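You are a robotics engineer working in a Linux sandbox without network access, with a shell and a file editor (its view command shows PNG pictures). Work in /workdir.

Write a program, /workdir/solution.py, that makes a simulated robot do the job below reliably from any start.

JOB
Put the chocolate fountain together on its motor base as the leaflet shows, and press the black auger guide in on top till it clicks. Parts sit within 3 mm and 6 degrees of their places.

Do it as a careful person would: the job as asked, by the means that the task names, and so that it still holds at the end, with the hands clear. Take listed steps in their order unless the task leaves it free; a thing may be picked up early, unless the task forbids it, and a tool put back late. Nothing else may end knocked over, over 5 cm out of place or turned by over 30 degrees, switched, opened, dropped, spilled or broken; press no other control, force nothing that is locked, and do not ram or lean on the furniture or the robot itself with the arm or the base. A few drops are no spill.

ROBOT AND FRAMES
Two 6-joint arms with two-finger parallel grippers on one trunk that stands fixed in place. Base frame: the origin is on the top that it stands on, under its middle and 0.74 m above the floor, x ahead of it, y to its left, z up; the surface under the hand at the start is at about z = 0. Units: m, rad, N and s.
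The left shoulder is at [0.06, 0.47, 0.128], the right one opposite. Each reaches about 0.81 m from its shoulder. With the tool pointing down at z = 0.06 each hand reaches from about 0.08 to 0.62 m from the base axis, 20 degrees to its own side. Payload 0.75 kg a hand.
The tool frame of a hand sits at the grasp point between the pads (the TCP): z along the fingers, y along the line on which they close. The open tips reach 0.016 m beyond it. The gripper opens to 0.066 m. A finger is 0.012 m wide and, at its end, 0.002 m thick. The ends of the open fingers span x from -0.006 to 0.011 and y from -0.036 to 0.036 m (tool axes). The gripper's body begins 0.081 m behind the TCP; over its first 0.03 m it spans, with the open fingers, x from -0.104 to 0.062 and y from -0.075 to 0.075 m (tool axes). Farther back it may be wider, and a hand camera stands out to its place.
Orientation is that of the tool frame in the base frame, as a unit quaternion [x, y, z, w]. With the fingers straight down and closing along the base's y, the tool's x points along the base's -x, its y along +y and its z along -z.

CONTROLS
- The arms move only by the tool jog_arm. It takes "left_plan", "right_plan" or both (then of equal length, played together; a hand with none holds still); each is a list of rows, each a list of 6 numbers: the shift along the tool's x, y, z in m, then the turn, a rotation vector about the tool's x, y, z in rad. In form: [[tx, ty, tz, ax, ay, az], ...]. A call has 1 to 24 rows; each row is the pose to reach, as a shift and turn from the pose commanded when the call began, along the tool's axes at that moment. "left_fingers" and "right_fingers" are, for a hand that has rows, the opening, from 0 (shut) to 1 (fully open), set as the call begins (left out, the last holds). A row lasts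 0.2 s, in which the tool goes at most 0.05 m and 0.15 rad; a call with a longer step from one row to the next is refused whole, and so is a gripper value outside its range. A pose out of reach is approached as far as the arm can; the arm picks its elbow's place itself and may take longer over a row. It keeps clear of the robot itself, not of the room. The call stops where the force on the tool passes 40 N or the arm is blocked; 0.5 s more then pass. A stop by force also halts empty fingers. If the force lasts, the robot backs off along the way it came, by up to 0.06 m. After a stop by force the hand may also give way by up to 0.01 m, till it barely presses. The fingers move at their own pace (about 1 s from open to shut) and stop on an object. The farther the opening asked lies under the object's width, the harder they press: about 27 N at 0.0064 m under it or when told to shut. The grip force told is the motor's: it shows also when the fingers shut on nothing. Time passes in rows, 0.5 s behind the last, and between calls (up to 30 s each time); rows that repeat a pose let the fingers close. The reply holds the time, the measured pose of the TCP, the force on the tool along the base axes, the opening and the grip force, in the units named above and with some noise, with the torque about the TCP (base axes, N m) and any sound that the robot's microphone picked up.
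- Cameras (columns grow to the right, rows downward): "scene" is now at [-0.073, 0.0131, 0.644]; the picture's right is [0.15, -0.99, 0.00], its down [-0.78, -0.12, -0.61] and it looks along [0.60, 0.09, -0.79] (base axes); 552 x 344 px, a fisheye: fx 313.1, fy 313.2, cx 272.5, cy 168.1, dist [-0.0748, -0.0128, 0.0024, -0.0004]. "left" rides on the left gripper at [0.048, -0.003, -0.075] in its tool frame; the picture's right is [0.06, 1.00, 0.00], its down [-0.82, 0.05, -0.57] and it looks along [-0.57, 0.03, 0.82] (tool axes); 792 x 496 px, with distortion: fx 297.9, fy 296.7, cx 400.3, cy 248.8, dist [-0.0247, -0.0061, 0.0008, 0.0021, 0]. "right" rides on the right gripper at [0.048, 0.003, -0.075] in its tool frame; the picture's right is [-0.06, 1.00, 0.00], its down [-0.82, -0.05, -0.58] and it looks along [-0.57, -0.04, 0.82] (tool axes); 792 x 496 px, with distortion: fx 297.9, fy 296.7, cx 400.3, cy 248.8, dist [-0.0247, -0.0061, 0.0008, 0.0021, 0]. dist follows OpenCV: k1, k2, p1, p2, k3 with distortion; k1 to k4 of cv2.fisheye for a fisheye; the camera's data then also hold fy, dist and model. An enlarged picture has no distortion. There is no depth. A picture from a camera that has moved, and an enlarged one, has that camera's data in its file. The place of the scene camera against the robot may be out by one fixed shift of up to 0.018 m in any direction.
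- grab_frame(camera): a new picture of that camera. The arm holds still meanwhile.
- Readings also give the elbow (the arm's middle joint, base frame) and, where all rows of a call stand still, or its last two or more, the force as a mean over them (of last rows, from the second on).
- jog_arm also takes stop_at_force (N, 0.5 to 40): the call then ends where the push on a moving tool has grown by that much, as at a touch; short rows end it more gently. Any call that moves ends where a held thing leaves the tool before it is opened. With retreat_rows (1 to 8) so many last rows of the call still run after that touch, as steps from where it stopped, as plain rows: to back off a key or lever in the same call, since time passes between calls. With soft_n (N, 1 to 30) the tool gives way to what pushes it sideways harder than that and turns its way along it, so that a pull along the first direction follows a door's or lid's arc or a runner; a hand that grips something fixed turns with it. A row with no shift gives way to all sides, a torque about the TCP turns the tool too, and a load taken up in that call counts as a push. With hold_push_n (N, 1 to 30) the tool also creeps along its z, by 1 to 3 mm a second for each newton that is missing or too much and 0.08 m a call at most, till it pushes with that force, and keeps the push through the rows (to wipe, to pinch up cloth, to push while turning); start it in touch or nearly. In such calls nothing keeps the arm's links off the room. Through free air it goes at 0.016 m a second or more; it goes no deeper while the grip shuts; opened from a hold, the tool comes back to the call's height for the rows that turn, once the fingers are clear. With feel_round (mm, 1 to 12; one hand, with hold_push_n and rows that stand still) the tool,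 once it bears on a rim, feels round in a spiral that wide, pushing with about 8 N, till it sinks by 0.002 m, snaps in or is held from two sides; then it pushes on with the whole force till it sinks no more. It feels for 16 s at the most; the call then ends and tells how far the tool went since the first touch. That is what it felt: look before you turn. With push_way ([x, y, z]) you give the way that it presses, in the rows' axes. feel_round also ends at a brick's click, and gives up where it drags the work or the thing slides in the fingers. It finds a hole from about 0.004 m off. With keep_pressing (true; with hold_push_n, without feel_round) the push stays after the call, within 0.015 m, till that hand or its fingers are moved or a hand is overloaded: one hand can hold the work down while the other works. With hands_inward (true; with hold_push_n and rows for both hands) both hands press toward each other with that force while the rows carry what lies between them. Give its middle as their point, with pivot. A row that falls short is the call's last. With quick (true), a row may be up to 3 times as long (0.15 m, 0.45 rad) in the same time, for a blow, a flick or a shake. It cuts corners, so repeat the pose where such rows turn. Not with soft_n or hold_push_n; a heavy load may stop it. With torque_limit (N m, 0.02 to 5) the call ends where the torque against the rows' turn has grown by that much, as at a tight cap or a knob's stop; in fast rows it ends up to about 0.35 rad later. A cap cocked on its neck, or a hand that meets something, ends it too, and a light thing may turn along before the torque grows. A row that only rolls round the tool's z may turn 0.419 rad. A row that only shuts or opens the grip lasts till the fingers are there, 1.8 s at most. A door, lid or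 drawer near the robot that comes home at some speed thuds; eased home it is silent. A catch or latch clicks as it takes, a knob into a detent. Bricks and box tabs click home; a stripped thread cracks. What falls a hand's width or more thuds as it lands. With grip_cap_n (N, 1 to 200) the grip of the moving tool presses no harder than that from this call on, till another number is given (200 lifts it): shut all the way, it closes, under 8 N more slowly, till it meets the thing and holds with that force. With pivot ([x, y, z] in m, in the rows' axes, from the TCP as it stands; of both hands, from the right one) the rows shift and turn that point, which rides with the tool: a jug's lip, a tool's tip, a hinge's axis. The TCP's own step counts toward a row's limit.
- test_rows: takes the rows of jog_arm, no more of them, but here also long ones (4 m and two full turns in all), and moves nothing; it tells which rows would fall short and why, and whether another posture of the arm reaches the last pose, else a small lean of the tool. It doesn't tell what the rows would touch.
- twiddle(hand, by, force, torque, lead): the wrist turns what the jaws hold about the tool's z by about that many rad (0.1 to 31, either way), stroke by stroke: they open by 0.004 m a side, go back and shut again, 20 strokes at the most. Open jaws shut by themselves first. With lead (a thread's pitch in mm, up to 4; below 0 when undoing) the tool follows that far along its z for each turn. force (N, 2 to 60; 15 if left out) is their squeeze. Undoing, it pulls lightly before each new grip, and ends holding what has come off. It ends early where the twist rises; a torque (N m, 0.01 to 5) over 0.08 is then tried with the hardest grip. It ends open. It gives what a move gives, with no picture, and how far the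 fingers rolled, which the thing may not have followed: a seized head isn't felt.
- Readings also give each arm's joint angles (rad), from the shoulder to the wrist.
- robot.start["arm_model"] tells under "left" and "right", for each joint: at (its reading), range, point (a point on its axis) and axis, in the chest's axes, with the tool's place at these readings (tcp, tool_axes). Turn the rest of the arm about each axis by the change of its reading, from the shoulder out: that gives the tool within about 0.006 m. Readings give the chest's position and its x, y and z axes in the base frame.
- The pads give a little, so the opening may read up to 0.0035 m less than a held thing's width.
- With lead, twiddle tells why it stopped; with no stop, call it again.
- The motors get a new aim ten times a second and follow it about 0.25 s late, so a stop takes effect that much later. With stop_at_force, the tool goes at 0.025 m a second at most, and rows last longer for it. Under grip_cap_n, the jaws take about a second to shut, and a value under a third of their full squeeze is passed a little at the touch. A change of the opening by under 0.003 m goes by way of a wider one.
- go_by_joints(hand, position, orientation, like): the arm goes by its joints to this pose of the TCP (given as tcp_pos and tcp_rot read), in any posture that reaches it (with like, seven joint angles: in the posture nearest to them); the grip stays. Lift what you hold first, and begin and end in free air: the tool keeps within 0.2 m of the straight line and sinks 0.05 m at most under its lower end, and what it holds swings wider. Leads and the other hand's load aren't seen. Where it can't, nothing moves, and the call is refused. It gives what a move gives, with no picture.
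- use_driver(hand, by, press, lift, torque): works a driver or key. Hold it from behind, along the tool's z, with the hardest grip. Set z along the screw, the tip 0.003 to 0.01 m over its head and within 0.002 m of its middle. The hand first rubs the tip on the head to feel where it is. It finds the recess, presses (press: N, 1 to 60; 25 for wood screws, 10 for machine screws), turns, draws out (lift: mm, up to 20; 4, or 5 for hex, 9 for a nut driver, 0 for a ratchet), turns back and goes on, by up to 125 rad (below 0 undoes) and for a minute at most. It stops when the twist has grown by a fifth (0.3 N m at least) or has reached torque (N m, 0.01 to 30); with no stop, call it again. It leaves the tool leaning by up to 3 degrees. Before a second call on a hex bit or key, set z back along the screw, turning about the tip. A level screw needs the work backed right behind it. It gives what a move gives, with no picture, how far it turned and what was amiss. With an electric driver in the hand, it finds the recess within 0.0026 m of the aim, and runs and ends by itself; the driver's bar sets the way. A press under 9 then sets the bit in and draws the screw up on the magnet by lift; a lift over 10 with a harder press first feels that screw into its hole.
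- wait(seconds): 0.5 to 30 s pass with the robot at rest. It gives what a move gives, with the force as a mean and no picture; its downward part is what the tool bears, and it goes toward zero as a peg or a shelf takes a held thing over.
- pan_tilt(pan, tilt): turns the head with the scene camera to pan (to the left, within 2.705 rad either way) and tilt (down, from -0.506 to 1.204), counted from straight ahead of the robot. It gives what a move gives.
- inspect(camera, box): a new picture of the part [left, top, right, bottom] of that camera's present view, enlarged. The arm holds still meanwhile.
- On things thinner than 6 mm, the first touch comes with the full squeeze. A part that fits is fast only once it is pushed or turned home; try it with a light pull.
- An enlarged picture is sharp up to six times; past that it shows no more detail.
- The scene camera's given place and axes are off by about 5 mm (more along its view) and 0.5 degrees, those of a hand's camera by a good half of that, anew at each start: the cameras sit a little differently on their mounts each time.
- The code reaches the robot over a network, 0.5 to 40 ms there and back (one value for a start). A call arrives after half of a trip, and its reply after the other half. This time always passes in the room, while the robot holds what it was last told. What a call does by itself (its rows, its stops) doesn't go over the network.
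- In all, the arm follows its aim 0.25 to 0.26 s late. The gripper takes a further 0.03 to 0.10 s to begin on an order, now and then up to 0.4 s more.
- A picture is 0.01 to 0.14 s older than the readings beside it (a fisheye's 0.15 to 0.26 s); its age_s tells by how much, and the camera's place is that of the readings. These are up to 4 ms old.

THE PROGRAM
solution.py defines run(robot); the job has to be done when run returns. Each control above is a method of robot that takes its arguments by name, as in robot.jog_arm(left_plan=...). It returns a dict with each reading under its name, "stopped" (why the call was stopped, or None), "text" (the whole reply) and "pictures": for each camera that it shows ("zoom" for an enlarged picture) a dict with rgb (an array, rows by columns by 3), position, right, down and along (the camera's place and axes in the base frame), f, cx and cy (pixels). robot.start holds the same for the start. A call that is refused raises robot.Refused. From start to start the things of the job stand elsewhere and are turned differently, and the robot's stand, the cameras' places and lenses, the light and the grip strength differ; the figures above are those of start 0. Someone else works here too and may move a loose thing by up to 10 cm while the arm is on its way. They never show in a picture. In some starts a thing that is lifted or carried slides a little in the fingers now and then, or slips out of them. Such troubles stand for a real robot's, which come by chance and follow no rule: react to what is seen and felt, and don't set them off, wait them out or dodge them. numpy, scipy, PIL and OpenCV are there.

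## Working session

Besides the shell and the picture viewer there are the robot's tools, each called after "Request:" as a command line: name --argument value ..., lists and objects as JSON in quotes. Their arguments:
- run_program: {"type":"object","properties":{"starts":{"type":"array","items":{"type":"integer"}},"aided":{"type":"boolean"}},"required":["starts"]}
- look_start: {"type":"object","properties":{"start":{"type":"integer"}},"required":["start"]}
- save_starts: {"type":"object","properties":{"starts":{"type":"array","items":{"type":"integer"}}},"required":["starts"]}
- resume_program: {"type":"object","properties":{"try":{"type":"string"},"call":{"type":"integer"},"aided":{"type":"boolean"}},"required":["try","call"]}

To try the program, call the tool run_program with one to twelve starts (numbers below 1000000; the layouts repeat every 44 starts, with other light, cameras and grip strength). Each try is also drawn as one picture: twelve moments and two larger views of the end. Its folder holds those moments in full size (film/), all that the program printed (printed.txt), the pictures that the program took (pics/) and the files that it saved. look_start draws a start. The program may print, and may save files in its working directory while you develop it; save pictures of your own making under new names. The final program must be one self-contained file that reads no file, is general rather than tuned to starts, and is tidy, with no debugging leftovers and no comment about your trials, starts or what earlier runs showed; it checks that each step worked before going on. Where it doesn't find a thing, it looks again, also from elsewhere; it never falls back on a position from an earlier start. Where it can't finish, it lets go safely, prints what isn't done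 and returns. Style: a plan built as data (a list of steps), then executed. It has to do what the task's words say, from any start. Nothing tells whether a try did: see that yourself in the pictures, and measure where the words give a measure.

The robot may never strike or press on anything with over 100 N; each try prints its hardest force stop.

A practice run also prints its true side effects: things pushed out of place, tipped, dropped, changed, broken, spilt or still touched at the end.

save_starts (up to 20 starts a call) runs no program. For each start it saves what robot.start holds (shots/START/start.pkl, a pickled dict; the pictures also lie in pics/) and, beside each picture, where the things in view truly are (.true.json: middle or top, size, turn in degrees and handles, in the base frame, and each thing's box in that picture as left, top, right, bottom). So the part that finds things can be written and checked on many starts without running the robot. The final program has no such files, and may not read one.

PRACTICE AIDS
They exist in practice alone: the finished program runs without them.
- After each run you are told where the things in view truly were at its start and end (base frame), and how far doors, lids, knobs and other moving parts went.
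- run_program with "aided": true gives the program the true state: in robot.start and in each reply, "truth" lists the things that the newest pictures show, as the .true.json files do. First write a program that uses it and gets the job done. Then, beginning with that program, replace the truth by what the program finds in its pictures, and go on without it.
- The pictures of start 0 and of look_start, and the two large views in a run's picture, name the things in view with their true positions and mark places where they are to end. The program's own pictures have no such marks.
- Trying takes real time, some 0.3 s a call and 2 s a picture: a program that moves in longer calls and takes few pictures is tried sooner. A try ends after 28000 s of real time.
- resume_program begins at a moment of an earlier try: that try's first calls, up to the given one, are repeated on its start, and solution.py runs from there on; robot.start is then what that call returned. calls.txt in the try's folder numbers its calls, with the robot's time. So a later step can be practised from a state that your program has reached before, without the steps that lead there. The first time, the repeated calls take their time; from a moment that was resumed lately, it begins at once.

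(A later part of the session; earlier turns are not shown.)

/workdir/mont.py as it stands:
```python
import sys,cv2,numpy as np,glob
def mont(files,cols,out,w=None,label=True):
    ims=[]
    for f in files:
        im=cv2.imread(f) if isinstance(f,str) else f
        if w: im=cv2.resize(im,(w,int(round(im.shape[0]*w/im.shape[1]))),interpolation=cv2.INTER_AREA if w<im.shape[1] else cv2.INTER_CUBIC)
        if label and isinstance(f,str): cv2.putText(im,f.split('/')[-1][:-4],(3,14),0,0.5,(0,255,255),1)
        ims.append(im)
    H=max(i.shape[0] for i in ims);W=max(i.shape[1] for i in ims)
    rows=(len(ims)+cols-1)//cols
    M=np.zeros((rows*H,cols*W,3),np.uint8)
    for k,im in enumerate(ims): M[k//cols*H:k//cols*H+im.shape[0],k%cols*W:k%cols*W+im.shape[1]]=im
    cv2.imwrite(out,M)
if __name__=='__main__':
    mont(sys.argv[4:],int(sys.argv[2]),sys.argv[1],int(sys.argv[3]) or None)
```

```bash
cd /workdir; cat dev/shapes.py dev/link.py dev/arm.py
```

```text
def tier_shape(rim, bore):
    collar = bore + 3.1
    dome = [(collar + (rim - collar) * s, z) for s, z in ((1, 0.5), (0.85, 7), (0.62, 14), (0.35, 18.5), (0, 20))]
    return Shape([(rim, 0)] + dome + [(collar, 33), (bore, 33), (bore, 16.7), (rim - 2, 0), (rim, 0)],
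                 [(bore, 33), (collar, 33), (bore, 16.7), (collar, 20), (rim, 0.5)])


def column_shape(radii, ledges, bore):
    heights = [0] + ledges
    section = [(r, z) for r, low, high in zip(radii, heights, ledges) for z in (low, high)]
    return Shape([(bore, 0)] + section + [(bore, ledges[-1]), (bore, 0)], section + [(bore, ledges[-1])],
                 [(r, low + 1, r, high - 1) for r, low, high in zip(radii, heights, ledges)])


SHAPES = {
    "motor base": Shape([(0, 0), (73, 0), (73, 9), (60.3, 60), (7.65, 60), (7.65, 71.5), (6.6, 72.5), (3.9, 72.5),
                         (3.9, 92), (0, 92)],
                        [(73, 0), (72.8, 9), (60.3, 60), (7.65, 60), (6.6, 72.5), (3.3, 92)],
                        [(72.5, 10, 60.5, 59), (7.65, 60, 7.65, 71), (3.9, 73, 3.9, 91)]),
    "basin": Shape([(8.3, 0), (60, 0), (92, 17.5), (101, 40), (101, 42), (96.5, 42), (87, 18), (60, 5), (31.3, 5),
                    (31.3, 16), (28.6, 16), (28.6, 5), (8.3, 5), (8.3, 0)],
                   [(101, 42), (96.5, 42), (92, 17.5), (31.3, 16), (28.6, 16), (31.3, 5), (28.3, 5), (8.3, 5),
                    (8.3, 0)]),
    "auger": Screw([(0, 0), (7.5, 0), (7.5, 24), (5, 28), (5, 128), (3, 128), (3, 140), (2, 142), (0, 142)],
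                   [(7.5, 0), (5, 128), (3, 128), (2, 142)], [(7.5, 0, 7.5, 24), (5, 29, 5, 128), (3, 128, 3, 140)],
                   (14.25, 6, 122, 29, 2.5)),
    "column": column_shape([28, 25.4, 22.9, 20.3, 17.6], [58.1, 84.2, 110.1, 134, 148], 15.2),
    "large tier": tier_shape(72, 25.6),
    "medium tier": tier_shape(58, 23.1),
    "small tier": tier_shape(45, 20.55),
    "crown": Shape([(17.7, 0), (22, 0), (22, 6), (28.7, 11.6), (29, 21), (27.4, 21), (26.6, 14), (17.9, 9), (17.7, 0)],
                   [(29, 21), (27.4, 21), (28.7, 11.6), (26.6, 14), (17.9, 9), (17.7, 0), (22, 0)],
                   [(28.7, 12, 29, 21), (22, 0, 22, 6)]),
    "auger guide": Shape([(0, 0), (14.2, 0), (14.2, 8), (17, 8), (17, 11), (8.9, 13), (8.9, 32), (7, 34), (0, 34)],
                         [(14, 0), (17, 8), (17, 11), (8.9, 13), (8.3, 33)],
                         [(8.9, 14, 8.9, 32), (14.2, 1, 14.2, 8)]),
}
SHAPES["auger stand"] = Shape([(0, 0), (35, 0), (35, 11), (34, 12), (0, 12)], [(35, 0), (34.8, 10.7)], [(35, 1, 35, 10)])


# ---------------------------------------------------------------- arms

JOINTS = [0, 1, 3, 4, 5, 6]
OPEN_GAP = 0.066
PADS = np.array([0.003, 0.0, 0.010])
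FINGER_BALLS = np.array([(3, 3, 9, 6), (3, 5, -3, 9), (3, 8, -20, 13), (-10, 12, -42, 13), (15, 12, -42, 13),
                         (-15, 14, -63, 15), (20, 14, -63, 15)]) / 1000
BODY_BALLS = np.array([(49, 0, -78, 15), (-85, -12, -122, 32), (-85, 12, -122, 32), (0, 0, -145, 36), (0, 0, -200, 40)]
                      + [(x, y, -100, 23) for x in (-13, 13) for y in (-58, -20, 20, 58)]) / 1000
FINGERS = slice(0, 2 * len(FINGER_BALLS))
HAND = slice(0, FINGERS.stop + len(BODY_BALLS))
UPPER_ARM = slice(-5, None)


def tool_axes(heading, lean):
    """The tool pointing down, leaning toward the heading, its fingers closing level."""
    return about(2, heading) @ about(1, np.pi - lean)


class Linkage:
    """An arm's kinematics: waist, shoulder, elbow and a roll-pitch-roll wrist. All of it works on arrays."""

    def __init__(self, model, chest):
        points = np.array(model["point"])
        self.shoulder = points[1] + chest
        self.signs = np.ones(6)
        self.signs[[0, 3, 5]] = np.sign(model["axis"][0][2])
        upper = points[3] - points[1]
        self.upper = np.linalg.norm(upper)
        self.fore = np.linalg.norm(points[5] - points[3])
        self.hand = np.linalg.norm(model["tcp"] - points[5])
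        waist = self.signs[0] * model["at"][0]
        self.bend = np.arctan2(upper[:2] @ (np.cos(waist), np.sin(waist)), upper[2]) - model["at"][1]
        self.limits = np.array(model["range"])[JOINTS].T

    def links(self, q):
        """The upper arm's corner, the elbow, the wrist and the tool's pose."""
        q = np.moveaxis(q, -1, 0)
        waist = about(2, q[0])
        corner = self.shoulder + waist @ about(1, q[1]) @ UP * self.upper * np.cos(self.bend)
        elbow = self.shoulder + waist @ about(1, q[1] + self.bend) @ UP * self.upper
        forearm = waist @ about(1, q[1] + q[2])
        wrist = elbow + forearm @ UP * self.fore
        R = forearm @ about(2, q[3]) @ about(1, q[4]) @ about(2, q[5])
        return corner, elbow, wrist, pose(wrist + R @ UP * self.hand, R)

    def tool(self, q):
        return self.links(q)[3]

    def solve(self, T, flip=0):
        """Joint angles for tool poses, with the forearm rolled over if flip is 1; NaN where out of reach."""
        x, y, z = np.moveaxis(T[..., :3, 3] - T[..., :3, 2] * self.hand - self.shoulder, -1, 0)
        cosine = (x * x + y * y + z * z - self.upper ** 2 - self.fore ** 2) / (2 * self.upper * self.fore)
        knee = np.arccos(np.where(abs(cosine) < 1, cosine, np.nan))
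        rise = np.arctan2(np.hypot(x, y), z) - np.arctan2(self.fore * np.sin(knee), self.upper + self.fore * cosine)
        waist = np.arctan2(y, x)
        W = about(1, -rise - knee) @ about(2, -waist) @ T[..., :3, :3]
        roll = wrapped(np.arctan2(W[..., 1, 2], W[..., 0, 2]) + flip * np.pi)
        W = about(2, -roll) @ W
        return np.stack([waist, rise - self.bend, knee + self.bend, roll, np.arctan2(W[..., 0, 2], W[..., 2, 2]),
                         np.arctan2(W[..., 1, 0], W[..., 1, 1])], -1)

    def jacobian(self, q, point=(0, 0, 0)):
        """How a point of the tool shifts and turns with each joint."""
        T, moved = self.tool(q), self.tool(q + 1e-5 * np.eye(6))
        shifts = (moved - T)[:, :3] @ np.r_[point, 1]
        return np.c_[shifts, rotation_vector(moved[:, :3, :3] @ T[:3, :3].T)].T * 1e5

    def balls(self, q, gap=OPEN_GAP):
        """Balls (x, y, z, radius) that cover the fingers, the hand's body, the forearm and the upper arm."""
        corner, elbow, wrist, T = self.links(q)
        finger = FINGER_BALLS + (0, gap / 2, 0, 0)
        hand = np.vstack([finger, finger * (1, -1, 1, 1), BODY_BALLS])
        centres = [hand[:, :3] @ np.swapaxes(T[..., :3, :3], -1, -2) + T[..., None, :3, 3]]
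        for low, high in ((wrist, elbow), (self.shoulder + 0 * corner, corner)):
            centres.append(low[..., None, :] + np.linspace(0.2, 1, 5)[:, None] * (high - low)[..., None, :])
        centres = np.concatenate(centres, -2)
        radii = np.broadcast_to(np.r_[hand[:, 3], [0.035] * 10][:, None], centres.shape[:-1] + (1,))
        return np.concatenate([centres, radii], -1)

    def bearing(self, point):
        return np.arctan2(point[1] - self.shoulder[1], point[0] - self.shoulder[0])


class Trouble(Exception):
    """Something went wrong that a new try may mend."""


class Arm:
    """One arm: its readings, what the cameras have shown of their errors, and its moves."""

    ERROR_SIZE = np.array([0.02, 0.015, 0.015, 0.05, 0.03, 0.05, 0.008, 0.008])
    ERROR_DRIFT = np.array([0.002, 0.005, 0.005, 0.015, 0.01, 0.01, 0.001, 0.001])

    def __init__(self, robot, side):
        self.robot, self.side = robot, side
        model, chest = robot.start["arm_model"][side], np.array(robot.start["chest position"])
        self.nominal, self.linkage = Linkage(model, chest), Linkage(model, chest)
        self.offsets = np.zeros(6)
        self.doubt = np.diag(self.ERROR_SIZE ** 2)
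        self.slack = np.array([0.002, 0.005, 0.005, 0.003, 0.003, 0.003])
        self.lag = np.zeros(6)
        self.read(robot.start)
        self.corrected_at = self.q
        self.mount = inverse(self.nominal.tool(self.q)) @ camera_pose(robot.start["pictures"][side])
        self.mount_error = np.eye(4)

    def read(self, reply):
        """Take the joint angles from a reply, refined by the finer reading of the tool's pose."""
        def reading(name):
            return np.array(reply[f"{self.side}_{name}"])

        q = reading("joint angles")[JOINTS] * self.nominal.signs
        T = self.nominal.tool(q)
        R = Rotation.from_quat(reading("tcp_rot")).as_matrix()
        miss = np.r_[reading("tcp_pos") - T[:3, 3], rotation_vector(R @ T[:3, :3].T)]
        weights = np.repeat([20.0, 1.0], 3)
        J = self.nominal.jacobian(q) * weights[:, None]
        self.q = q + np.linalg.solve(J.T @ J + np.eye(6), J.T @ (miss * weights))
        self.gap, self.force = float(reading("finger_gap")), reading("ft_force")

    @property
    def joints(self):
        return self.q + self.offsets

    @property
    def tool(self):
        return self.linkage.tool(self.joints)

    def balls(self):
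        return self.linkage.balls(self.joints, self.gap)

    def true_camera(self, given):
        """The best knowledge of the hand camera's pose, from the pose that its picture gives."""
        return self.tool @ inverse(self.mount_error) @ inverse(self.nominal.tool(self.q)) @ given

    def correct(self, local, true, noise):
        """Learn the arm's errors from the true origin and axis of a frame given in the tool's frame."""
        travel = min(1.0, 0.1 + np.linalg.norm(self.q - self.corrected_at))
        self.doubt = self.doubt + np.diag((travel * self.ERROR_DRIFT) ** 2)
        self.corrected_at = self.q
        J = np.c_[self.linkage.jacobian(self.joints, local[:3, 3])[:5], np.eye(5, 2)]
        gain = self.doubt @ J.T @ np.linalg.inv(J @ self.doubt @ J.T + np.diag(np.square(noise)))
        change = gain @ way_to(self.tool @ local, true)[:5]
        self.doubt = self.doubt - gain @ J @ self.doubt
        self.offsets = self.offsets + change[:6]
        self.linkage.shoulder = self.linkage.shoulder + np.r_[change[6:], 0]

    def jog(self, rows, fingers=None, **options):
        options[f"{self.side}_plan"] = np.asarray(rows, float).tolist()
        if fingers is not None:
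            options[f"{self.side}_fingers"] = fingers
        reply = self.robot.jog_arm(**options)
        self.read(reply)
        return reply

    def set_fingers(self, opening):
        return self.jog(np.zeros((2, 6)), opening)

    def paced(self, path, speed):
        """The joint path from here, cut into rows that go at this share of the travelling speed."""
        corners = [self.joints] + list(path)
        dense = np.vstack([np.linspace(a, b, 30, endpoint=False) for a, b in zip(corners, corners[1:])] + [path[-1]])
        T = self.linkage.tool(dense)
        turns = rotation_vector(T[1:, :3, :3] @ np.swapaxes(T[:-1, :3, :3], 1, 2))
        costs = np.max([np.linalg.norm(np.diff(T[:, :3, 3], axis=0), axis=1) / 0.035,
                        np.linalg.norm(turns, axis=1) / 0.095, abs(np.diff(dense, axis=0)).max(1) / 0.15], axis=0)
        along = np.r_[0, np.cumsum(costs)] / speed
        marks = np.linspace(0, along[-1], int(along[-1]) + 2)[1:]
        return np.array([np.interp(marks, along, joint) for joint in dense.T]).T

    def follow(self, path, speed=1.0, **options):
        """Go along a joint path, taking up the slack of each joint that turns back. Tells why it stopped, if it did."""
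        aims, last, lag = [], self.joints, self.lag
        for q in self.paced(path, speed):
            moving = abs(q - last) > 2e-4
            lag, last = np.where(moving, np.sign(q - last) * self.slack, lag), np.where(moving, q, last)
            aims.append(q - self.offsets + lag - self.lag)
        self.lag = lag
        poses = self.nominal.tool(np.array([self.q] + aims + [aims[-1]] * (1 + min(2, len(aims) // 3))))
        for first in range(0, len(poses) - 1, 24):
            rows = inverse(poses[first]) @ poses[first + 1:first + 25]
            reply = self.jog(np.c_[rows[:, :3, 3], rotation_vector(rows[:, :3, :3])], **options)
            if reply["stopped"]:
                self.lag = np.zeros(6)
                return reply["stopped"]
        return None

    def path_through(self, local, goals):
        """A joint path that takes a frame on the tool straight through the origins and axes of the goals."""
        q, path = self.joints, []
        weights = np.array([1, 1, 1, 0.15, 0.15, 0.03])
        for goal in goals:
            start = self.linkage.tool(q) @ local
            way = way_to(start, goal)
            count = int(np.linalg.norm(way * weights) / 0.01) + 1
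            for aim in [nudged(start, way * k / count) for k in range(1, count + 1)]:
                for _ in range(3):
                    J = self.linkage.jacobian(q, local[:3, 3]) * weights[:, None]
                    miss = way_to(self.linkage.tool(q) @ local, aim) * weights
                    q = q + np.linalg.solve(J.T @ J + 0.008 ** 2 * np.eye(6), J.T @ miss)
                path.append(q)
        return path

    def trim(self, local, goal, tolerance):
        """Bring a frame's origin onto the goal by the first three joints, learning their slack."""
        for _ in range(7):
            miss = goal[:3, 3] - (self.tool @ local)[:3, 3]
            step = np.r_[np.linalg.solve(self.linkage.jacobian(self.joints, local[:3, 3])[:3, :3], miss), 0, 0, 0]
            step[abs(step) < 3e-4] = 0
            if np.linalg.norm(miss) < tolerance or not step.any():
                return
            way, before, turned = np.sign(step), self.q, step * self.lag < 0
            self.follow([self.joints + step])
            short = (step - (self.q - before)) * way
            stuck = short > 0.75 * abs(step)
            self.slack = np.clip(self.slack + (turned | stuck) * np.clip(short / 2, -0.002, 0.001), 0.0005, 0.012)
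            self.lag = np.where(turned & ~stuck, way * self.slack, self.lag)

    def bring(self, local, goal, tolerance=0.002, speed=0.5):
        """Take a frame on the tool straight to the goal through free air."""
        stopped = self.follow(self.path_through(local, [goal]), speed)
        if stopped:
            raise Trouble(f"the {self.side} arm was stopped: {stopped}")
        self.trim(local, goal, tolerance)
```

```bash
cd /workdir; cat dev/room.py dev/cell.py
```

```text
# ---------------------------------------------------------------- planning

LEANS = np.arange(-8, 9) * 0.14
HEADINGS = np.arange(-12, 12) * np.pi / 12
CLUTTER_HEIGHT = 0.065
SIDE_LIMIT = 0.575
Posture = namedtuple("Posture", "cost joints")


class Room:
    """What an arm has to keep clear of: upright cylinders, the other arm, and whatever surrounds the work area."""

    def __init__(self, cylinders, fence, other_arm):
        self.cylinders = np.array(cylinders, float)
        self.fence = fence
        self.other_arm = other_arm

    def beyond(self, points):
        """How far the points lie outside the work area, and how far of that is away from the robot."""
        outside = points[..., :2] @ self.fence[:, :2].T + self.fence[:, 2]
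        return outside.max(-1), outside[..., self.fence[:, 0] > 0.7].max(-1, initial=-1)

    def gaps(self, points, width=0.0, skip=None):
        """The distance from points, or level discs of this radius, to the nearest thing."""
        x, y, z = np.moveaxis(points[..., None, :3], -1, 0)
        cx, cy, radius, top = self.cylinders.T
        gaps = np.hypot(np.maximum(np.hypot(x - cx, y - cy) - radius - width, 0), np.maximum(z - top, 0))
        if skip is not None:
            gaps = np.where(skip, 1.0, gaps)
        outside, ahead = self.beyond(points)
        clutter = np.clip(CLUTTER_HEIGHT + 1.5 * (ahead + width - 0.02), CLUTTER_HEIGHT, 0.27)
        around = np.hypot(np.maximum(0.04 - outside - width, 0), np.maximum(points[..., 2] - clutter, 0))
        return np.min([gaps.min(-1), around, SIDE_LIMIT - abs(points[..., 1]) - width], axis=0)

    def clearances(self, linkage, q, gap=OPEN_GAP):
        """The room around each of the arm's balls. The fingers may touch what stands in line with the pads."""
        balls = linkage.balls(q, gap)
        pads = linkage.tool(q)[..., :2, :] @ np.r_[PADS, 1]
        skip = np.zeros(balls.shape[:-1] + (len(self.cylinders),), bool)
        skip[..., FINGERS, :] = np.linalg.norm(pads[..., None, None, :] - self.cylinders[:, :2], axis=-1) < 0.012
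        skip[..., UPPER_ARM, :] = np.linalg.norm(self.cylinders[:, :2] - linkage.shoulder[:2], axis=1) < 0.03
        room = np.minimum(self.gaps(balls, skip=skip), balls[..., 2] + 0.005)
        room[..., HAND] = np.minimum(room[..., HAND], ball_gaps(balls[..., HAND, :], balls[..., UPPER_ARM, :]) - 0.01)
        return np.minimum(room, ball_gaps(balls, self.other_arm) - 0.01) - balls[..., 3]

    def postures(self, linkage, point, rise):
        """For each lean, the best way to bring the pads down onto a point from so far above it."""
        R = tool_axes(linkage.bearing(point) + HEADINGS[:, None], LEANS[:, None, None])
        T = pose(point + np.linspace(rise, 0, 3)[:, None] * UP - R @ PADS, R)
        q = np.concatenate([linkage.solve(T, flip) for flip in (0, 1)], axis=1)
        low, high = linkage.limits
        knee = q[..., 2] - linkage.bend
        usable = (((q > low + 0.12) & (q < high - 0.12)).all((2, 3)) & (knee.min(2) > 0.38)
                  & (abs(np.diff(q, axis=2)).max((2, 3)) < 0.7))
        cost, good = np.full(usable.shape, np.inf), q[usable]
        if len(good):
            room = self.clearances(linkage, good).min((1, 2))
            cost[usable] = (0.4 * good[:, -1, 3] ** 2 + 0.2 * good[:, -1, 5] ** 2
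                            + shortfall(abs(good[..., 4]).min(1), 0.35) + shortfall(knee[usable].min(1), 0.75)
                            + np.where(room > 0.004, 1.5 * shortfall(room, 0.025), np.inf))
        best = cost.argmin(1)
        return Posture(cost.min(1), q[np.arange(len(LEANS)), best, 0])

    def route(self, linkage, start, goal, gap=OPEN_GAP, load=None):
        """The shortest clear joint path among some simple ones. load: the held part's frame and radius."""
        def room(q):
            around = self.clearances(linkage, q, gap)
            if load is None:
                return around
            T = linkage.tool(q) @ load[0]
            tilt = np.hypot(T[:, 0, 2], T[:, 1, 2])
            below = self.gaps(T[:, :3, 3] - UP * load[1] * tilt[:, None], load[1])
            inner = ball_gaps(T[:, None, :3, 3], np.vstack([self.other_arm]))[:, 0] - load[1]
            upper = ball_gaps(T[:, None, :3, 3], linkage.balls(q)[:, UPPER_ARM])[:, 0] - load[1]
            return np.c_[around, below, inner, upper, 0.1 * (T[:, 2, 2] - 0.5)]

        def raised(q, shoulder, elbow):
            pitch = q[4] + (q[1] + q[2] - shoulder - elbow) * np.cos(q[3])
            return np.clip([q[0], shoulder, elbow, q[3], pitch, q[5]], *(linkage.limits + [[0.1], [-0.1]]))

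        def length(path):
            return (abs(np.diff(path, axis=0)) * (1, 1, 1, 0.5, 0.5, 0.5)).max(1).sum()

        needed = np.minimum(room(np.array([start, goal])).min(0) - 0.003, 0.025)
        paths = [[start, goal]]
        for shoulder in np.arange(-0.8, 0.81, 0.16):
            for elbow in np.arange(0.8, 2.41, 0.2):
                first, middle, last = (raised(q, shoulder, elbow) for q in (start, (start + goal) / 2, goal))
                paths += [[start, *stops, goal] for stops in ([first], [middle], [last], [first, last])]
        for path in sorted(paths, key=length):
            legs = (np.linspace(a, b, int(length([a, b]) / 0.04) + 2) for a, b in zip(path, path[1:]))
            if all((room(leg) >= needed).all() for leg in legs):
                return path[1:]
        return None


def ball_gaps(points, balls):
    """The distance from each point to the surface of the nearest ball."""
    apart = np.linalg.norm(points[..., :, None, :3] - balls[..., None, :, :3], axis=-1)
    return (apart - balls[..., None, :, 3]).min(-1)


def shortfall(value, wanted):
    return np.maximum(0, 1 - value / wanted) ** 2


# ---------------------------------------------------------------- looking

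BASE = "motor base"
ON_TABLE = (0.004, 0.004, 0.0007, 0.004, 0.004, 0.2)
FREE = (0.01, 0.01, 0.01, 0.06, 0.06, 0.2)
SEEN = 0.42


def spun(T, shape):
    """T with each of the spins about its axis that the shape has to be tried at."""
    return [T @ pose(np.zeros(3), about(2, spin)) for spin in shape.spins]


def tilted(T, shape, angle):
    """T itself and T tilted by this angle to six sides, about the shape's middle."""
    middle = pose(UP * shape.height / 2)
    return [T] + [nudged(T @ middle, np.r_[0, 0, 0, about(2, k * np.pi / 3)[:, 0] * angle]) @ inverse(middle)
                  for k in range(6)]


def upright(T, height=0.0):
    """T stood upright at this height, keeping its spin."""
    return pose(np.r_[T[:2, 3], height], turn(turn_between(T[:3, 2], UP)) @ T[:3, :3])


class Cell:
    """The robot with its cameras, and where the parts are known to be."""

    def __init__(self, robot):
        self.robot = robot
        self.arms = {side: Arm(robot, side) for side in ("left", "right")}
        self.lenses = dict(robot.start["pictures"])
        self.scene = camera_pose(self.lenses["scene"])
        self.fixes = {camera: np.eye(4) for camera in ("scene", "left", "right")}
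        self.poses = {}
        self.tower = [BASE]
        self.fence = np.array([[1.0, 0.0, -0.5]])

    def other(self, arm):
        return self.arms["right" if arm.side == "left" else "left"]

    def camera(self, name):
        if name == "scene":
            return self.fixes[name] @ self.scene
        arm = self.arms[name]
        return self.fixes[name] @ arm.tool @ inverse(arm.mount_error) @ arm.mount

    def settle(self):
        reply = self.robot.wait(seconds=0.5)
        for arm in self.arms.values():
            arm.read(reply)

    def picture(self, name, box):
        return self.robot.inspect(camera=name, box=[int(round(edge)) for edge in box])["pictures"]["zoom"]

    def view(self, name, picture):
        given = camera_pose(picture)
        return View(picture, self.fixes[name] @ (given if name == "scene" else self.arms[name].true_camera(given)))

    def look(self, name, shape, T, margin):
        """An enlarged view of the shape at T with a margin around it, or None if that is out of the picture."""
        lens = self.lenses[name]
        size = np.array(lens["rgb"].shape[1::-1])
        ring = about(2, np.arange(12) * np.pi / 6)[:, :, 0] * (shape.radius + margin)
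        points = apply(inverse(self.camera(name)) @ T, np.vstack([ring - UP * margin,
                                                                  ring + UP * (shape.height + margin)]))
        angle = np.arctan2(np.linalg.norm(points[:, :2], axis=1), points[:, 2])
        bent = angle * (1 + lens["dist"][0] * angle ** 2) if name == "scene" else np.tan(np.minimum(angle, 1.3))
        pixels = unit(points[:, :2]) * bent[:, None] * lens["f"] + (lens["cx"], lens["cy"])
        low, high = np.maximum(pixels.min(0), 0), np.minimum(pixels.max(0), size)
        if (high - low < 12).any():
            return None
        middle, half = (low + high) / 2, np.maximum((high - low) / 2, size / 14)
        return self.view(name, self.picture(name, np.r_[np.maximum(middle - half, 0), np.minimum(middle + half, size)]))

    def overview(self, name):
        """All that a camera shows of the table, put together from enlarged pictures."""
        if name == "scene":
            boxes = [(u - 75, v - 75, u + 75, v + 75) for u in (140, 265, 390) for v in (110, 235)]
        else:
            boxes = [(u, v, u + 416, v + 260) for u in (0, 376) for v in (0, 236)]
        return self.view(name, joined([self.picture(name, box) for box in boxes], 800 if name == "scene" else 550))

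    def bodies(self, without=()):
        """All that may hide a part: the other parts and the arms."""
        return ([(Balls(arm.balls()), np.eye(4)) for arm in self.arms.values()]
                + [(SHAPES[name], T) for name, T in self.poses.items() if name not in without])

    def calibrate_hand(self, arm):
        """Find how the hand's camera sits on its mount, from where the open fingertips show."""
        picture = self.picture(arm.side, (200, 110, 600, 360))
        view = View(picture, inverse(arm.nominal.tool(arm.q)) @ camera_pose(picture))
        fit = seek([view], Fingertips(), [np.eye(4)], (0.009,) * 3, (0.004,) * 3 + (0.002,) * 3)
        if fit.score > SEEN:
            arm.mount_error = fit.pose
        return fit.score > SEEN

    def candidates(self, view, name, heights=(0.0,), step=0.003):
        """Places on the table, free of other parts, where the part's outline shows best: (score, pose), best first."""
        shape, found = SHAPES[name], []
        shifts, others = grid(0.06, 0.06, 0, step), self.bodies([name])
        for x, y, z in itertools.product(np.arange(-0.06, 0.55, 0.12), np.arange(-0.42, 0.55, 0.12), heights):
            found += peaks([view], shape, pose([x, y, z]), shifts, step, [], 2)
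        free = [(score, T) for score, T in found if all(
            np.linalg.norm(T[:2, 3] - where[:2, 3]) > shape.radius + SHAPES[other].radius - 0.035 * (other == "basin")
            for other, where in self.poses.items() if other != name)]
        fits = [refine([view], shape, T, ON_TABLE[:2] + (0.004,) + ON_TABLE[3:], others, step + 0.001)
                for _, T in sorted(free, key=lambda peak: -peak[0])[:8]]
        return sorted([(fit.score, fit.pose) for fit in fits if fit.count > 20], key=lambda fit: -fit[0])

    def confirm(self, name, camera, T, half):
        """Look closely for a part that should stand near T, and note its pose if it is there."""
        shape, low = SHAPES[name], SHAPES["auger stand"].height * (name == "auger")
        view = self.look(camera, shape, upright(T, low), half + 0.005)
        if view is None:
            return False
        starts = spun(upright(T, low), shape)
        fit = seek([view], shape, starts, (half, half, 0), ON_TABLE[:2] + (0.002,) + ON_TABLE[3:], self.bodies([name]))
        if fit.score < SEEN or fit.count < 25:
            return False
        self.poses[name] = upright(fit.pose, low)
        return True

    def find(self, name, views):
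        """Search the whole table for a part: with the scene camera, then with those on the hands."""
        self.poses.pop(name, None)
        if name == "auger":
            return "auger stand" in self.poses and self.confirm(name, "scene", self.poses["auger stand"], 0.005)
        for camera in ("scene", "left", "right"):
            if camera not in views:
                views[camera] = self.overview(camera)
            for score, T in self.candidates(views[camera], name)[:1]:
                if score > 0.57 and self.confirm(name, camera, T, 0.008):
                    return True
        return False

    def level_scene(self, view):
        """Correct the scene camera's height and tilt by the two widest parts, which stand on the table."""
        for name in ("basin", BASE):
            found = self.candidates(view, name, (-0.016, 0.0, 0.016), 0.005)
            close = found and self.look("scene", SHAPES[name], found[0][1], 0.012)
            if close:
                fit = seek([close], SHAPES[name], [found[0][1]], (0.012,) * 3, (0.02,) * 6, self.bodies([name]))
                if fit.score > SEEN:
                    self.poses[name] = fit.pose
        if self.poses:
            mean = np.mean(list(self.poses.values()), axis=0)
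            table = pose(mean[:3, 3], turn(turn_between(UP, unit(mean[:3, 2]))))
            self.fixes["scene"] = upright(table) @ inverse(table)
            view.camera = self.fixes["scene"] @ view.camera
            self.poses = {name: upright(self.fixes["scene"] @ T) for name, T in self.poses.items()}

    def survey(self):
        """Find all parts, and fence in the area in which they stand."""
        self.scene = camera_pose(self.picture("scene", (0, 0, 200, 200)))
        views = {"scene": self.overview("scene")}
        self.level_scene(views["scene"])
        for name in sorted(SHAPES, key=lambda name: -SHAPES[name].radius):
            if name not in self.poses:
                self.find(name, views)
        self.fence_in()

    def fence_in(self):
        ring = about(2, np.arange(16) * np.pi / 8)[:, :2, 0]
        rims = [T[:2, 3] + ring * SHAPES[name].radius for name, T in self.poses.items()]
        if rims:
            self.fence = ConvexHull(np.vstack(rims)).equations

    def room(self, arm, without=(), extra=()):
        """The room for an arm's moves, leaving out the parts named."""
        cylinders = [(*self.scene[:2, 3], 0.04, 0.8), (*self.scene[:2, 3], 0.06, 0.04), *extra]
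        for x, y, _ in (each.nominal.shoulder for each in self.arms.values()):
            cylinders += [(x, y, 0.115, 0.025), (x, y, 0.08, 0.085), (x, y, 0.05, 0.16)]
        for name, T in self.poses.items():
            if name not in without:
                cylinders += [(*T[:2, 3], radius, T[2, 3] + top) for radius, top in SHAPES[name].hull]
        return Room(cylinders, self.fence, self.other(arm).balls())

    def tower_body(self, host):
        """The host part with all that has been put on after it, in the host's frame."""
        names = [name for name in self.tower[self.tower.index(host):] if name != "auger" or "column" not in self.tower]
        return names, Stack([(SHAPES[name], inverse(self.poses[host]) @ self.poses[name]) for name in names])

    def follow_tower(self, host):
        """Note where the tower stands now, as the scene camera sees it."""
        (names, body), T = self.tower_body(host), self.poses[host]
        view = self.look("scene", body, T, 0.012)
        fit = seek([view], body, [T], (0.007, 0.007, 0), (0.003, 0.003, 0.0003, 0.004, 0.004, 1e-4), self.bodies(names))
        if fit.score < SEEN:
            raise Trouble("the tower isn't where it was")
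        for name in self.tower:
            self.poses[name] = fit.pose @ inverse(T) @ self.poses[name]

    def train_on_tower(self, arm, host):
        """Correct a watching hand's camera so that it sees the tower where the scene camera does."""
        (names, body), T = self.tower_body(host), self.poses[host]
        self.fixes[arm.side] = np.eye(4)
        self.settle()
        others = self.bodies(names)
        view = self.look(arm.side, body, T, 0.045)
        fit = seek([view], body, tilted(T, body, 0.05), (0.04,) * 3, FREE[:5] + (1e-4,), others)
        if fit.score < 0.3:
            raise Trouble(f"the {arm.side} hand's camera doesn't see the tower")
        arm.correct(inverse(arm.tool) @ fit.pose, T, (0.002, 0.002, 0.002, 0.004, 0.004))
        view = self.look(arm.side, body, T, 0.012)
        fit = seek([view], body, [T], (0.008,) * 3, FREE[:5] + (1e-4,), others)
        self.fixes[arm.side] = nudged(fit.pose, way_to(fit.pose, T)) @ inverse(fit.pose)
```

```bash
cd /workdir; cat dev/job.py dev/hook.py dev/lib.py dev/tools.py dev/feas.py
```

```text
# ---------------------------------------------------------------- the job

# seat: the part's height on its host. grip: the height at which it is held. lean: how far the hand may lean with it.
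# gates: heights above the seat at which the part is lined up before it goes on, each with the part that it meets there.
Step = namedtuple("Step", "part host seat grip lean gates")
PLAN = [
    Step("basin", BASE, 0.060, 0.0125, 0.45, [(0.037, BASE), (0.016, BASE)]),
    Step("auger", BASE, 0.0725, 0.1345, 1.15, [(0.024, BASE)]),
    Step("column", "basin", 0.005, 0.122, 1.15, [(0.154, "auger"), (0.016, "basin")]),
    Step("large tier", "column", 0.0414, 0.0285, 0.85, [(0.058, "column"), (0.030, "column")]),
    Step("medium tier", "column", 0.0675, 0.0285, 0.85, [(0.030, "column")]),
    Step("small tier", "column", 0.0934, 0.0285, 0.85, [(0.028, "column")]),
    Step("crown", "column", 0.134, 0.0155, 0.85, [(0.018, "column")]),
    Step("auger guide", "column", 0.140, 0.026, 0.6, [(0.014, "column")]),
]
Move = namedtuple("Move", "cost arm start end lift drop")


def raised(T, height):
    return pose(T[:3, 3] + UP * height, T[:3, :3])


class Job:
    def __init__(self, robot):
        self.robot = robot
        self.cell = Cell(robot)

    def travel(self, arm, goal, room, load=None):
        path = room.route(arm.linkage, arm.joints, goal, arm.gap, load)
        if path is None:
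            raise Trouble(f"no clear way for the {arm.side} arm")
        self.cell.fixes[arm.side] = np.eye(4)
        stopped = arm.follow(path)
        if stopped:
            raise Trouble(f"the {arm.side} arm was stopped: {stopped}")

    def stand_by(self, arm, point, extra=()):
        """Draw the arm back to its own side, with its camera looking at a point."""
        wrist = arm.linkage.shoulder + (0.25, 0, 0.32)
        way = np.asarray(point) - wrist
        lean = np.clip(np.arctan2(np.hypot(*way[:2]) - 0.03, -way[2] - 0.135) - 0.55, 0.2, 0.85)
        R = tool_axes(np.arctan2(way[1], way[0]), lean)
        goal = arm.linkage.solve(pose(wrist + R[:, 2] * arm.linkage.hand, R))
        if abs(goal - arm.joints).max() > 0.12:
            self.travel(arm, goal, self.cell.room(arm, extra=extra))

    def withdraw(self):
        """Both arms stand by, looking at the tower."""
        for arm in sorted(self.cell.arms.values(), key=lambda arm: arm.tool[2, 3]):
            self.stand_by(arm, raised(self.cell.poses[BASE], 0.16)[:3, 3])

    def prepare(self):
        cell = self.cell
        for arm in cell.arms.values():
            self.stand_by(arm, (0.27, 0.0, 0.05), extra=[(0.25, 0.0, 0.45, 0.16)])
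        self.robot.pan_tilt(pan=0.0, tilt=1.0)
        for arm in cell.arms.values():
            cell.calibrate_hand(arm)
        cell.survey()

    def clear_height(self, name, T):
        """How far above T a part has to be to clear all that stands near."""
        tops = [where[2, 3] + top for other, where in self.cell.poses.items() if other != name
                for radius, top in SHAPES[other].hull
                if np.linalg.norm(where[:2, 3] - T[:2, 3]) < radius + SHAPES[name].radius + 0.035]
        return max(max(tops, default=0.0) - T[2, 3] + 0.03, 0.06)

    def moves(self, step, start, end):
        """The ways in which one arm can take the part from one pose to another, best first."""
        lift, drop = self.clear_height(step.part, start), self.clear_height(step.part, end)
        lift = max(lift, SHAPES[step.part].height - step.grip + 0.05)
        found = []
        for arm in self.cell.arms.values():
            room = self.cell.room(arm, [step.part])
            take = room.postures(arm.linkage, raised(start, step.grip)[:3, 3], lift)
            put = room.postures(arm.linkage, raised(end, step.grip)[:3, 3], drop)
            costs = take.cost + put.cost + (LEANS - 0.2) ** 2 + np.where(abs(LEANS) > step.lean, np.inf, 0)
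            found += [Move(cost, arm, a, b, lift, drop) for cost, a, b in zip(costs, take.joints, put.joints)
                      if np.isfinite(cost)]
        return sorted(found, key=lambda move: move.cost)

    def look_before_grip(self, arm, name, half):
        """See the part from the hand that is about to take it; the arm learns its errors from that."""
        cell, shape, T = self.cell, SHAPES[name], self.cell.poses[name]
        cell.settle()
        view = cell.look(arm.side, shape, T, half + 0.005)
        starts = tilted(T, shape, 0.05) if half > 0.01 else [T]
        fit = seek([view], shape, starts, (half,) * 3, FREE, cell.bodies([name]))
        if fit.score < SEEN:
            raise Trouble(f"the {name} isn't where it was")
        local = inverse(arm.tool) @ fit.pose
        arm.correct(local, T, (0.003, 0.003, 0.0007, 0.004, 0.004))
        cell.poses[name] = arm.tool @ local

    def pick(self, step, move):
        """Take the part and lift it clear. Gives its frame in the tool's frame."""
        cell, arm, name = self.cell, move.arm, step.part
        self.travel(arm, move.start, cell.room(arm))
        R = arm.linkage.tool(move.start)[:3, :3]
        grip = pose(PADS - R.T @ UP * step.grip, R.T)
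        self.look_before_grip(arm, name, 0.028)
        for height in (SHAPES[name].height - step.grip + 0.014, 0.0):
            for _ in range(3):
                arm.bring(grip, raised(cell.poses[name], height), 0.0006, 0.35)
                self.look_before_grip(arm, name, 0.007)
                if np.linalg.norm(way_to(arm.tool @ grip, raised(cell.poses[name], height))[:3]) < 0.0015:
                    break
        grip = inverse(arm.tool) @ cell.poses[name]
        arm.set_fingers(0.0)
        arm.bring(grip, raised(cell.poses[name], move.lift), 0.003, 0.35)
        return self.check_grip(arm, name, grip)

    def check_grip(self, arm, name, grip):
        """See from the hand's own camera how the part sits in the fingers."""
        cell, shape = self.cell, SHAPES[name]
        cell.settle()
        T = arm.tool @ grip
        view = cell.look(arm.side, shape, T, 0.012)
        fit = seek([view], shape, tilted(T, shape, 0.05), (0.007,) * 3, FREE, cell.bodies([name]))
        if fit.score < 0.3:
            raise Trouble(f"the {name} isn't in the hand")
        cell.poses[name] = fit.pose
        return inverse(arm.tool) @ fit.pose

    def sight(self, arm, name, grip, half):
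        """See the held part with the scene camera and the other hand's. Gives its frame in the tool's frame anew."""
        cell, shape = self.cell, SHAPES[name]
        cell.settle()
        T = arm.tool @ grip
        views = [cell.look(camera, shape, T, half + 0.005) for camera in ("scene", cell.other(arm).side)]
        starts = tilted(T, shape, 0.04) if half > 0.01 else [T]
        fit = seek([view for view in views if view], shape, starts, (half,) * 3, FREE, cell.bodies([name]))
        if fit.score < 0.3:
            raise Trouble(f"the {name} doesn't show in the hand")
        arm.correct(grip, fit.pose, (0.001, 0.001, 0.001, 0.01, 0.01))
        cell.poses[name] = fit.pose
        return inverse(arm.tool) @ fit.pose

    def goal(self, step, height, guide=None):
        """The part's pose so far above its seat, on the axis of the part that guides it there."""
        T = self.cell.poses[step.host] @ pose(UP * (step.seat + height))
        line = self.cell.poses[guide or step.host]
        return pose(apply(line, UP * apply(inverse(line), T[:3, 3])), T[:3, :3])

    def line_up(self, arm, name, grip, goal, tolerance):
        for _ in range(4):
            arm.bring(grip, goal, tolerance / 2, 0.35)
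            grip = self.sight(arm, name, grip, 0.005)
            miss = way_to(arm.tool @ grip, goal)
            if np.linalg.norm(miss[:2]) < tolerance and abs(miss[2]) < 0.002 and np.linalg.norm(miss[3:]) < 0.012:
                break
        return grip

    def seat(self, step, arm, grip, drop):
        name = step.part
        grip = self.sight(arm, name, grip, 0.018)
        arm.bring(grip, self.goal(step, drop))
        for height, guide in step.gates:
            grip = self.line_up(arm, name, grip, self.goal(step, height, guide), 0.0005)
            arm.follow(arm.path_through(grip, [self.goal(step, height - 0.011, guide)]), 0.06)
            grip = self.sight(arm, name, grip, 0.006)
        arm.follow(arm.path_through(grip, [self.goal(step, -0.003)]), 0.1)
        return self.sight(arm, name, grip, 0.006)

    def let_go(self, step, arm, grip):
        arm.set_fingers(1.0)
        T = arm.tool @ grip
        arm.bring(grip, raised(T, max(self.clear_height(step.part, T) - step.grip, 0) + 0.05), 0.01)

    def fit_part(self, step):
        cell = self.cell
        self.withdraw()
        cell.follow_tower(step.host)
        moves = self.moves(step, cell.poses[step.part], self.goal(step, 0.0))
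        if not moves:
            raise Trouble("out of reach")
        move = moves[0]
        arm = move.arm
        cell.train_on_tower(cell.other(arm), step.host)
        grip = self.pick(step, move)
        self.travel(arm, move.end, cell.room(arm, [step.part]), (grip, SHAPES[step.part].radius))
        grip = self.seat(step, arm, grip, move.drop)
        self.let_go(step, arm, grip)
        self.withdraw()
        self.inspect(step, cell.other(arm))
        cell.tower.append(step.part)

    def inspect(self, step, watcher):
        cell, name = self.cell, step.part
        shape, T = SHAPES[name], cell.poses[name]
        views = [cell.look(camera, shape, T, 0.012) for camera in ("scene", watcher.side)]
        fit = seek(views, shape, [T], (0.007,) * 3, FREE, cell.bodies([name]))
        cell.poses[name] = fit.pose


def run(robot):
    job = Job(robot)
    job.prepare()
    for step in PLAN:
        job.fit_part(step)


# ================================================================ DEBUG (not in the final program)
import pickle, os, sys, time, traceback
DBG = dict(n=0, calls=0, job=None, step=None, t0=time.time())
def fm(v, k=1e3, d=1): return "[" + " ".join(f"{x*k:.{d}f}" for x in np.ravel(v)) + "]"
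_log = open("dbg.txt", "w")
def say(*a): print(f"c{DBG['calls']}", *a, file=_log, flush=True)
def _overlay(view, shape, T, others):
    im = cv2.cvtColor(np.uint8(view.rgb), cv2.COLOR_RGB2BGR)
    for u in view.project(outline(view, shape, T, others, 7)[0]): cv2.circle(im, tuple(int(x) for x in np.round(u * 16)), 14, (0, 0, 255), -1, cv2.LINE_AA, 4)
    return im
_seek = seek
def seek(views, shape, starts, half, sigma, others=()):
    t = time.process_time(); fit = _seek(views, shape, starts, half, sigma, others); DBG['n'] += 1
    name = next((k for k, s in SHAPES.items() if s is shape), type(shape).__name__); who = sys._getframe(1).f_code.co_name
    txt = f"#{DBG['n']} {who} {name} score {fit.score:.2f} n{fit.count} moved {fm(way_to(starts[0], fit.pose)[:5])} sd {fm(np.sqrt(np.diag(fit.spread))[:5])} {time.process_time()-t:.1f}s"
    job, step = DBG['job'], DBG['step']
    if step and name == step.part and who not in ('look_before_grip', 'check_grip', 'confirm'):
        txt += " SEAT " + fm(-way_to(fit.pose, job.goal(step, 0.0))[:5], d=2)
    say(txt); os.makedirs("dbg", exist_ok=True)
    for k, v in enumerate(views): cv2.imwrite(f"dbg/{DBG['n']:03d}_{k}.jpg", _overlay(v, shape, fit.pose, others))
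    if KEEP:
        pickle.dump(dict(name=name, who=who, pics=[(cv2.imencode('.png', np.uint8(v.rgb))[1], v.f, v.cx, v.cy, v.camera) for v in views], starts=starts, half=half, sigma=sigma, pose=fit.pose, score=fit.score,
                         others=[(next((k for k, s in SHAPES.items() if s is o), None) or o.balls, T) for o, T in others]), open(f"dbg/{DBG['n']:03d}.pkl", "wb"))
    return fit
class Counted:
    def __init__(s, robot): s.robot = robot; s.start = robot.start; s.Refused = robot.Refused
    def __getattr__(s, name):
        def call(**k):
            r = getattr(s.robot, name)(**k); DBG['calls'] += 1; DBG['last'] = r
            if r.get('stopped'): say("STOPPED", name, r['stopped'])
            for line in r['text'].split('\n'):
                if any(w in line.lower() for w in ('sound', 'click', 'thud', 'heard', 'felt')): say("TEXT", line[:300])
            return r
        return call
def _wrap(cls, name, after):
    old = getattr(cls, name)
    def new(self, *a, **k):
        c = DBG['calls']; r = old(self, *a, **k); after(self, r, DBG['calls'] - c, *a, **k); return r
    setattr(cls, name, new)
_wrap(Arm, 'trim', lambda s, r, n, local, goal, tol: n and say("  trim", n, fm(way_to(s.tool @ local, goal)[:5]), "slack", fm(s.slack[:3])))
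_wrap(Arm, 'follow', lambda s, r, n, path, *a, **k: (sys._getframe(2).f_code.co_name != 'trim' or TRIMS) and say("  follow", s.side, sys._getframe(2).f_code.co_name, "miss", fm(way_to(s.tool, s.linkage.tool(path[-1]))[:5]), "F", fm(s.force, 1), "gap", fm(s.gap)))
_wrap(Arm, 'set_fingers', lambda s, r, n, o: say("  fingers", o, "gap", fm(s.gap)))
_wrap(Job, 'moves', lambda s, r, n, *a, **k: r and say("moves", a[0].part, f"{r[0].cost:.2f}", r[0].arm.side, fm(r[0].start, 1, 2), fm(r[0].end, 1, 2), fm([r[0].lift, r[0].drop])))
_settle = Cell.settle
def settle(self):
    b = {h: a.tool for h, a in self.arms.items()}; _settle(self)
    d = {h: way_to(b[h], a.tool)[:3] for h, a in self.arms.items()}
    if max(abs(x).max() for x in d.values()) > 0.00025: say("  creep", *[fm(x) for x in d.values()])
Cell.settle = settle
def _dump(job, tag):
    st = dict(arms={h: {k: v for k, v in a.__dict__.items() if k not in ('robot', 'nominal', 'linkage')} | dict(shoulder=a.linkage.shoulder) for h, a in job.cell.arms.items()},
              cell={k: v for k, v in job.cell.__dict__.items() if k not in ('robot', 'arms')}, job={k: v for k, v in job.__dict__.items() if k not in ('robot', 'cell')},
              start=job.robot.start, dbg=dict(n=DBG['n'], calls=DBG['calls']), done=tag)
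    pickle.dump(st, open(f"state_{DBG['calls']}.pkl", "wb")); say("=====", tag, f"state_{DBG['calls']} real {time.time()-DBG['t0']:.0f}s cpu {time.process_time():.0f}s", {h: fm(a.offsets, d=0) for h, a in job.cell.arms.items()})
_fit_part = Job.fit_part
def fit_part(self, step):
    if step.part in self.cell.tower: return True
    if STOP == step.part: raise SystemExit
    DBG['step'] = step; _dump(self, step.part); return _fit_part(self, step)
Job.fit_part = fit_part
_init, _prepare = Job.__init__, Job.prepare
def init(self, robot):
    robot = Counted(robot); st = None
    if RESUME: st = pickle.load(open(RESUME, 'rb')); now = robot.start; robot.start = st['start']
    _init(self, robot); DBG['job'] = self
    if st:
        self.cell.__dict__.update(st['cell']); self.__dict__.update(st['job']); DBG.update(st['dbg'])
        for h, a in self.cell.arms.items(): a.linkage.shoulder = st['arms'][h].pop('shoulder'); a.__dict__.update(st['arms'][h])
Job.__init__ = init
Job.prepare = lambda self: None if RESUME else _prepare(self)
_run = run
def run(robot):
    try: _run(robot)
    except SystemExit: pass
    except Exception: say(traceback.format_exc()); print(traceback.format_exc()[-300:])
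    say("END", f"real {time.time()-DBG['t0']:.0f}s")
import os
for f in ('head','vis','shapes','link','arm','room','cell','job','tools'):
    exec(open('/workdir/dev/%s.py'%f).read())
import pickle,glob,sys,os
sys.path.insert(0,'/workdir')
from mont import mont
np.set_printoptions(precision=4,suppress=True,linewidth=170)
TRUE={'motor base':'fountain motor base','basin':'fountain basin','column':'fountain column'}
def overlay(view,items,others=(),scale=1,crop=None):
    im=cv2.cvtColor(view.rgb,cv2.COLOR_RGB2BGR)
    if scale!=1: im=cv2.resize(im,None,fx=scale,fy=scale,interpolation=cv2.INTER_CUBIC)
    allp=[]
    for k,(sh,T) in enumerate(items):
        P,N=outline(view,sh,T,[o for j,o in enumerate(items) if j!=k]+list(others),spacing=7/scale)
        U=(view.project(P)+0.5)*scale-0.5; allp.append(U)
        for u in U: cv2.circle(im,tuple(int(x) for x in np.round(u*16)),12,[(0,0,255),(0,255,0),(255,255,0),(255,0,255)][k%4],-1,cv2.LINE_AA,4)
    if crop is not None and len(allp[0]):
        U=allp[0]; c=(U.min(0)+U.max(0))/2; s=(U.max(0)-U.min(0)).max()/2*crop
        M=np.float32([[1,0,s-c[0]],[0,1,s-c[1]]]); im=cv2.warpAffine(im,M,(int(2*s),int(2*s)))
    return im
exec(open('/workdir/dev/lib.py').read())
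import json,time,glob
class R: pass
def layout(n):
    tr={}
    for f in glob.glob('/workdir/shots/%d/pics/*.true.json'%n): tr.update({t['name']:t for t in json.load(open(f))['things']})
    tr.setdefault('auger stand',tr['auger'])
    r=R(); r.start=pickle.load(open('/workdir/shots/%d/start.pkl'%n,'rb')); job=Job(r); c=job.cell
    for name in SHAPES: c.poses[name]=pose(np.r_[tr[TRUE.get(name,name)]['centre'][:2],0.012*(name=='auger')])
    c.fence_in()
    for a in c.arms.values():
        def follow(path,*x,a=a,**k): a.q=path[-1]
        a.follow=follow
    return job,c
if __name__=='__main__':
  for n in range(30):
    job,c=layout(n); out=[]; t=time.time()
    try:
        for a in c.arms.values(): job.stand_by(a,(0.27,0,0.05),extra=[(0.25, 0.0, 0.45, 0.16)])
    except Trouble as e: out.append(str(e))
    for step in PLAN:
        try: job.withdraw()
        except Trouble as e: out.append('W!')
        M=job.moves(step,c.poses[step.part],job.goal(step,0))
        if M:
            m=M[0]; T=m.arm.linkage.tool(m.start); grip=pose(PADS-T[:3,:3].T@UP*step.grip,T[:3,:3].T)
            p1=c.room(m.arm).route(m.arm.linkage,m.arm.joints,m.start); p2=c.room(m.arm,[step.part]).route(m.arm.linkage,m.start,m.end,.04,(grip,SHAPES[step.part].radius)); m.arm.q=m.end
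            out.append('%s%.1f/%+.0f%s%s'%(m.arm.side[0].upper(),m.cost,np.degrees(np.arctan2(-T[2,0],-T[2,2]))*-1*-1,'' if p1 else ' a!','' if p2 else ' b!'))
        else: out.append('---')
        c.poses[step.part]=job.goal(step,0); c.tower.append(step.part)
    print('%2d'%n,' '.join('%-13s'%o for o in out),'%.1fs'%(time.time()-t))
```

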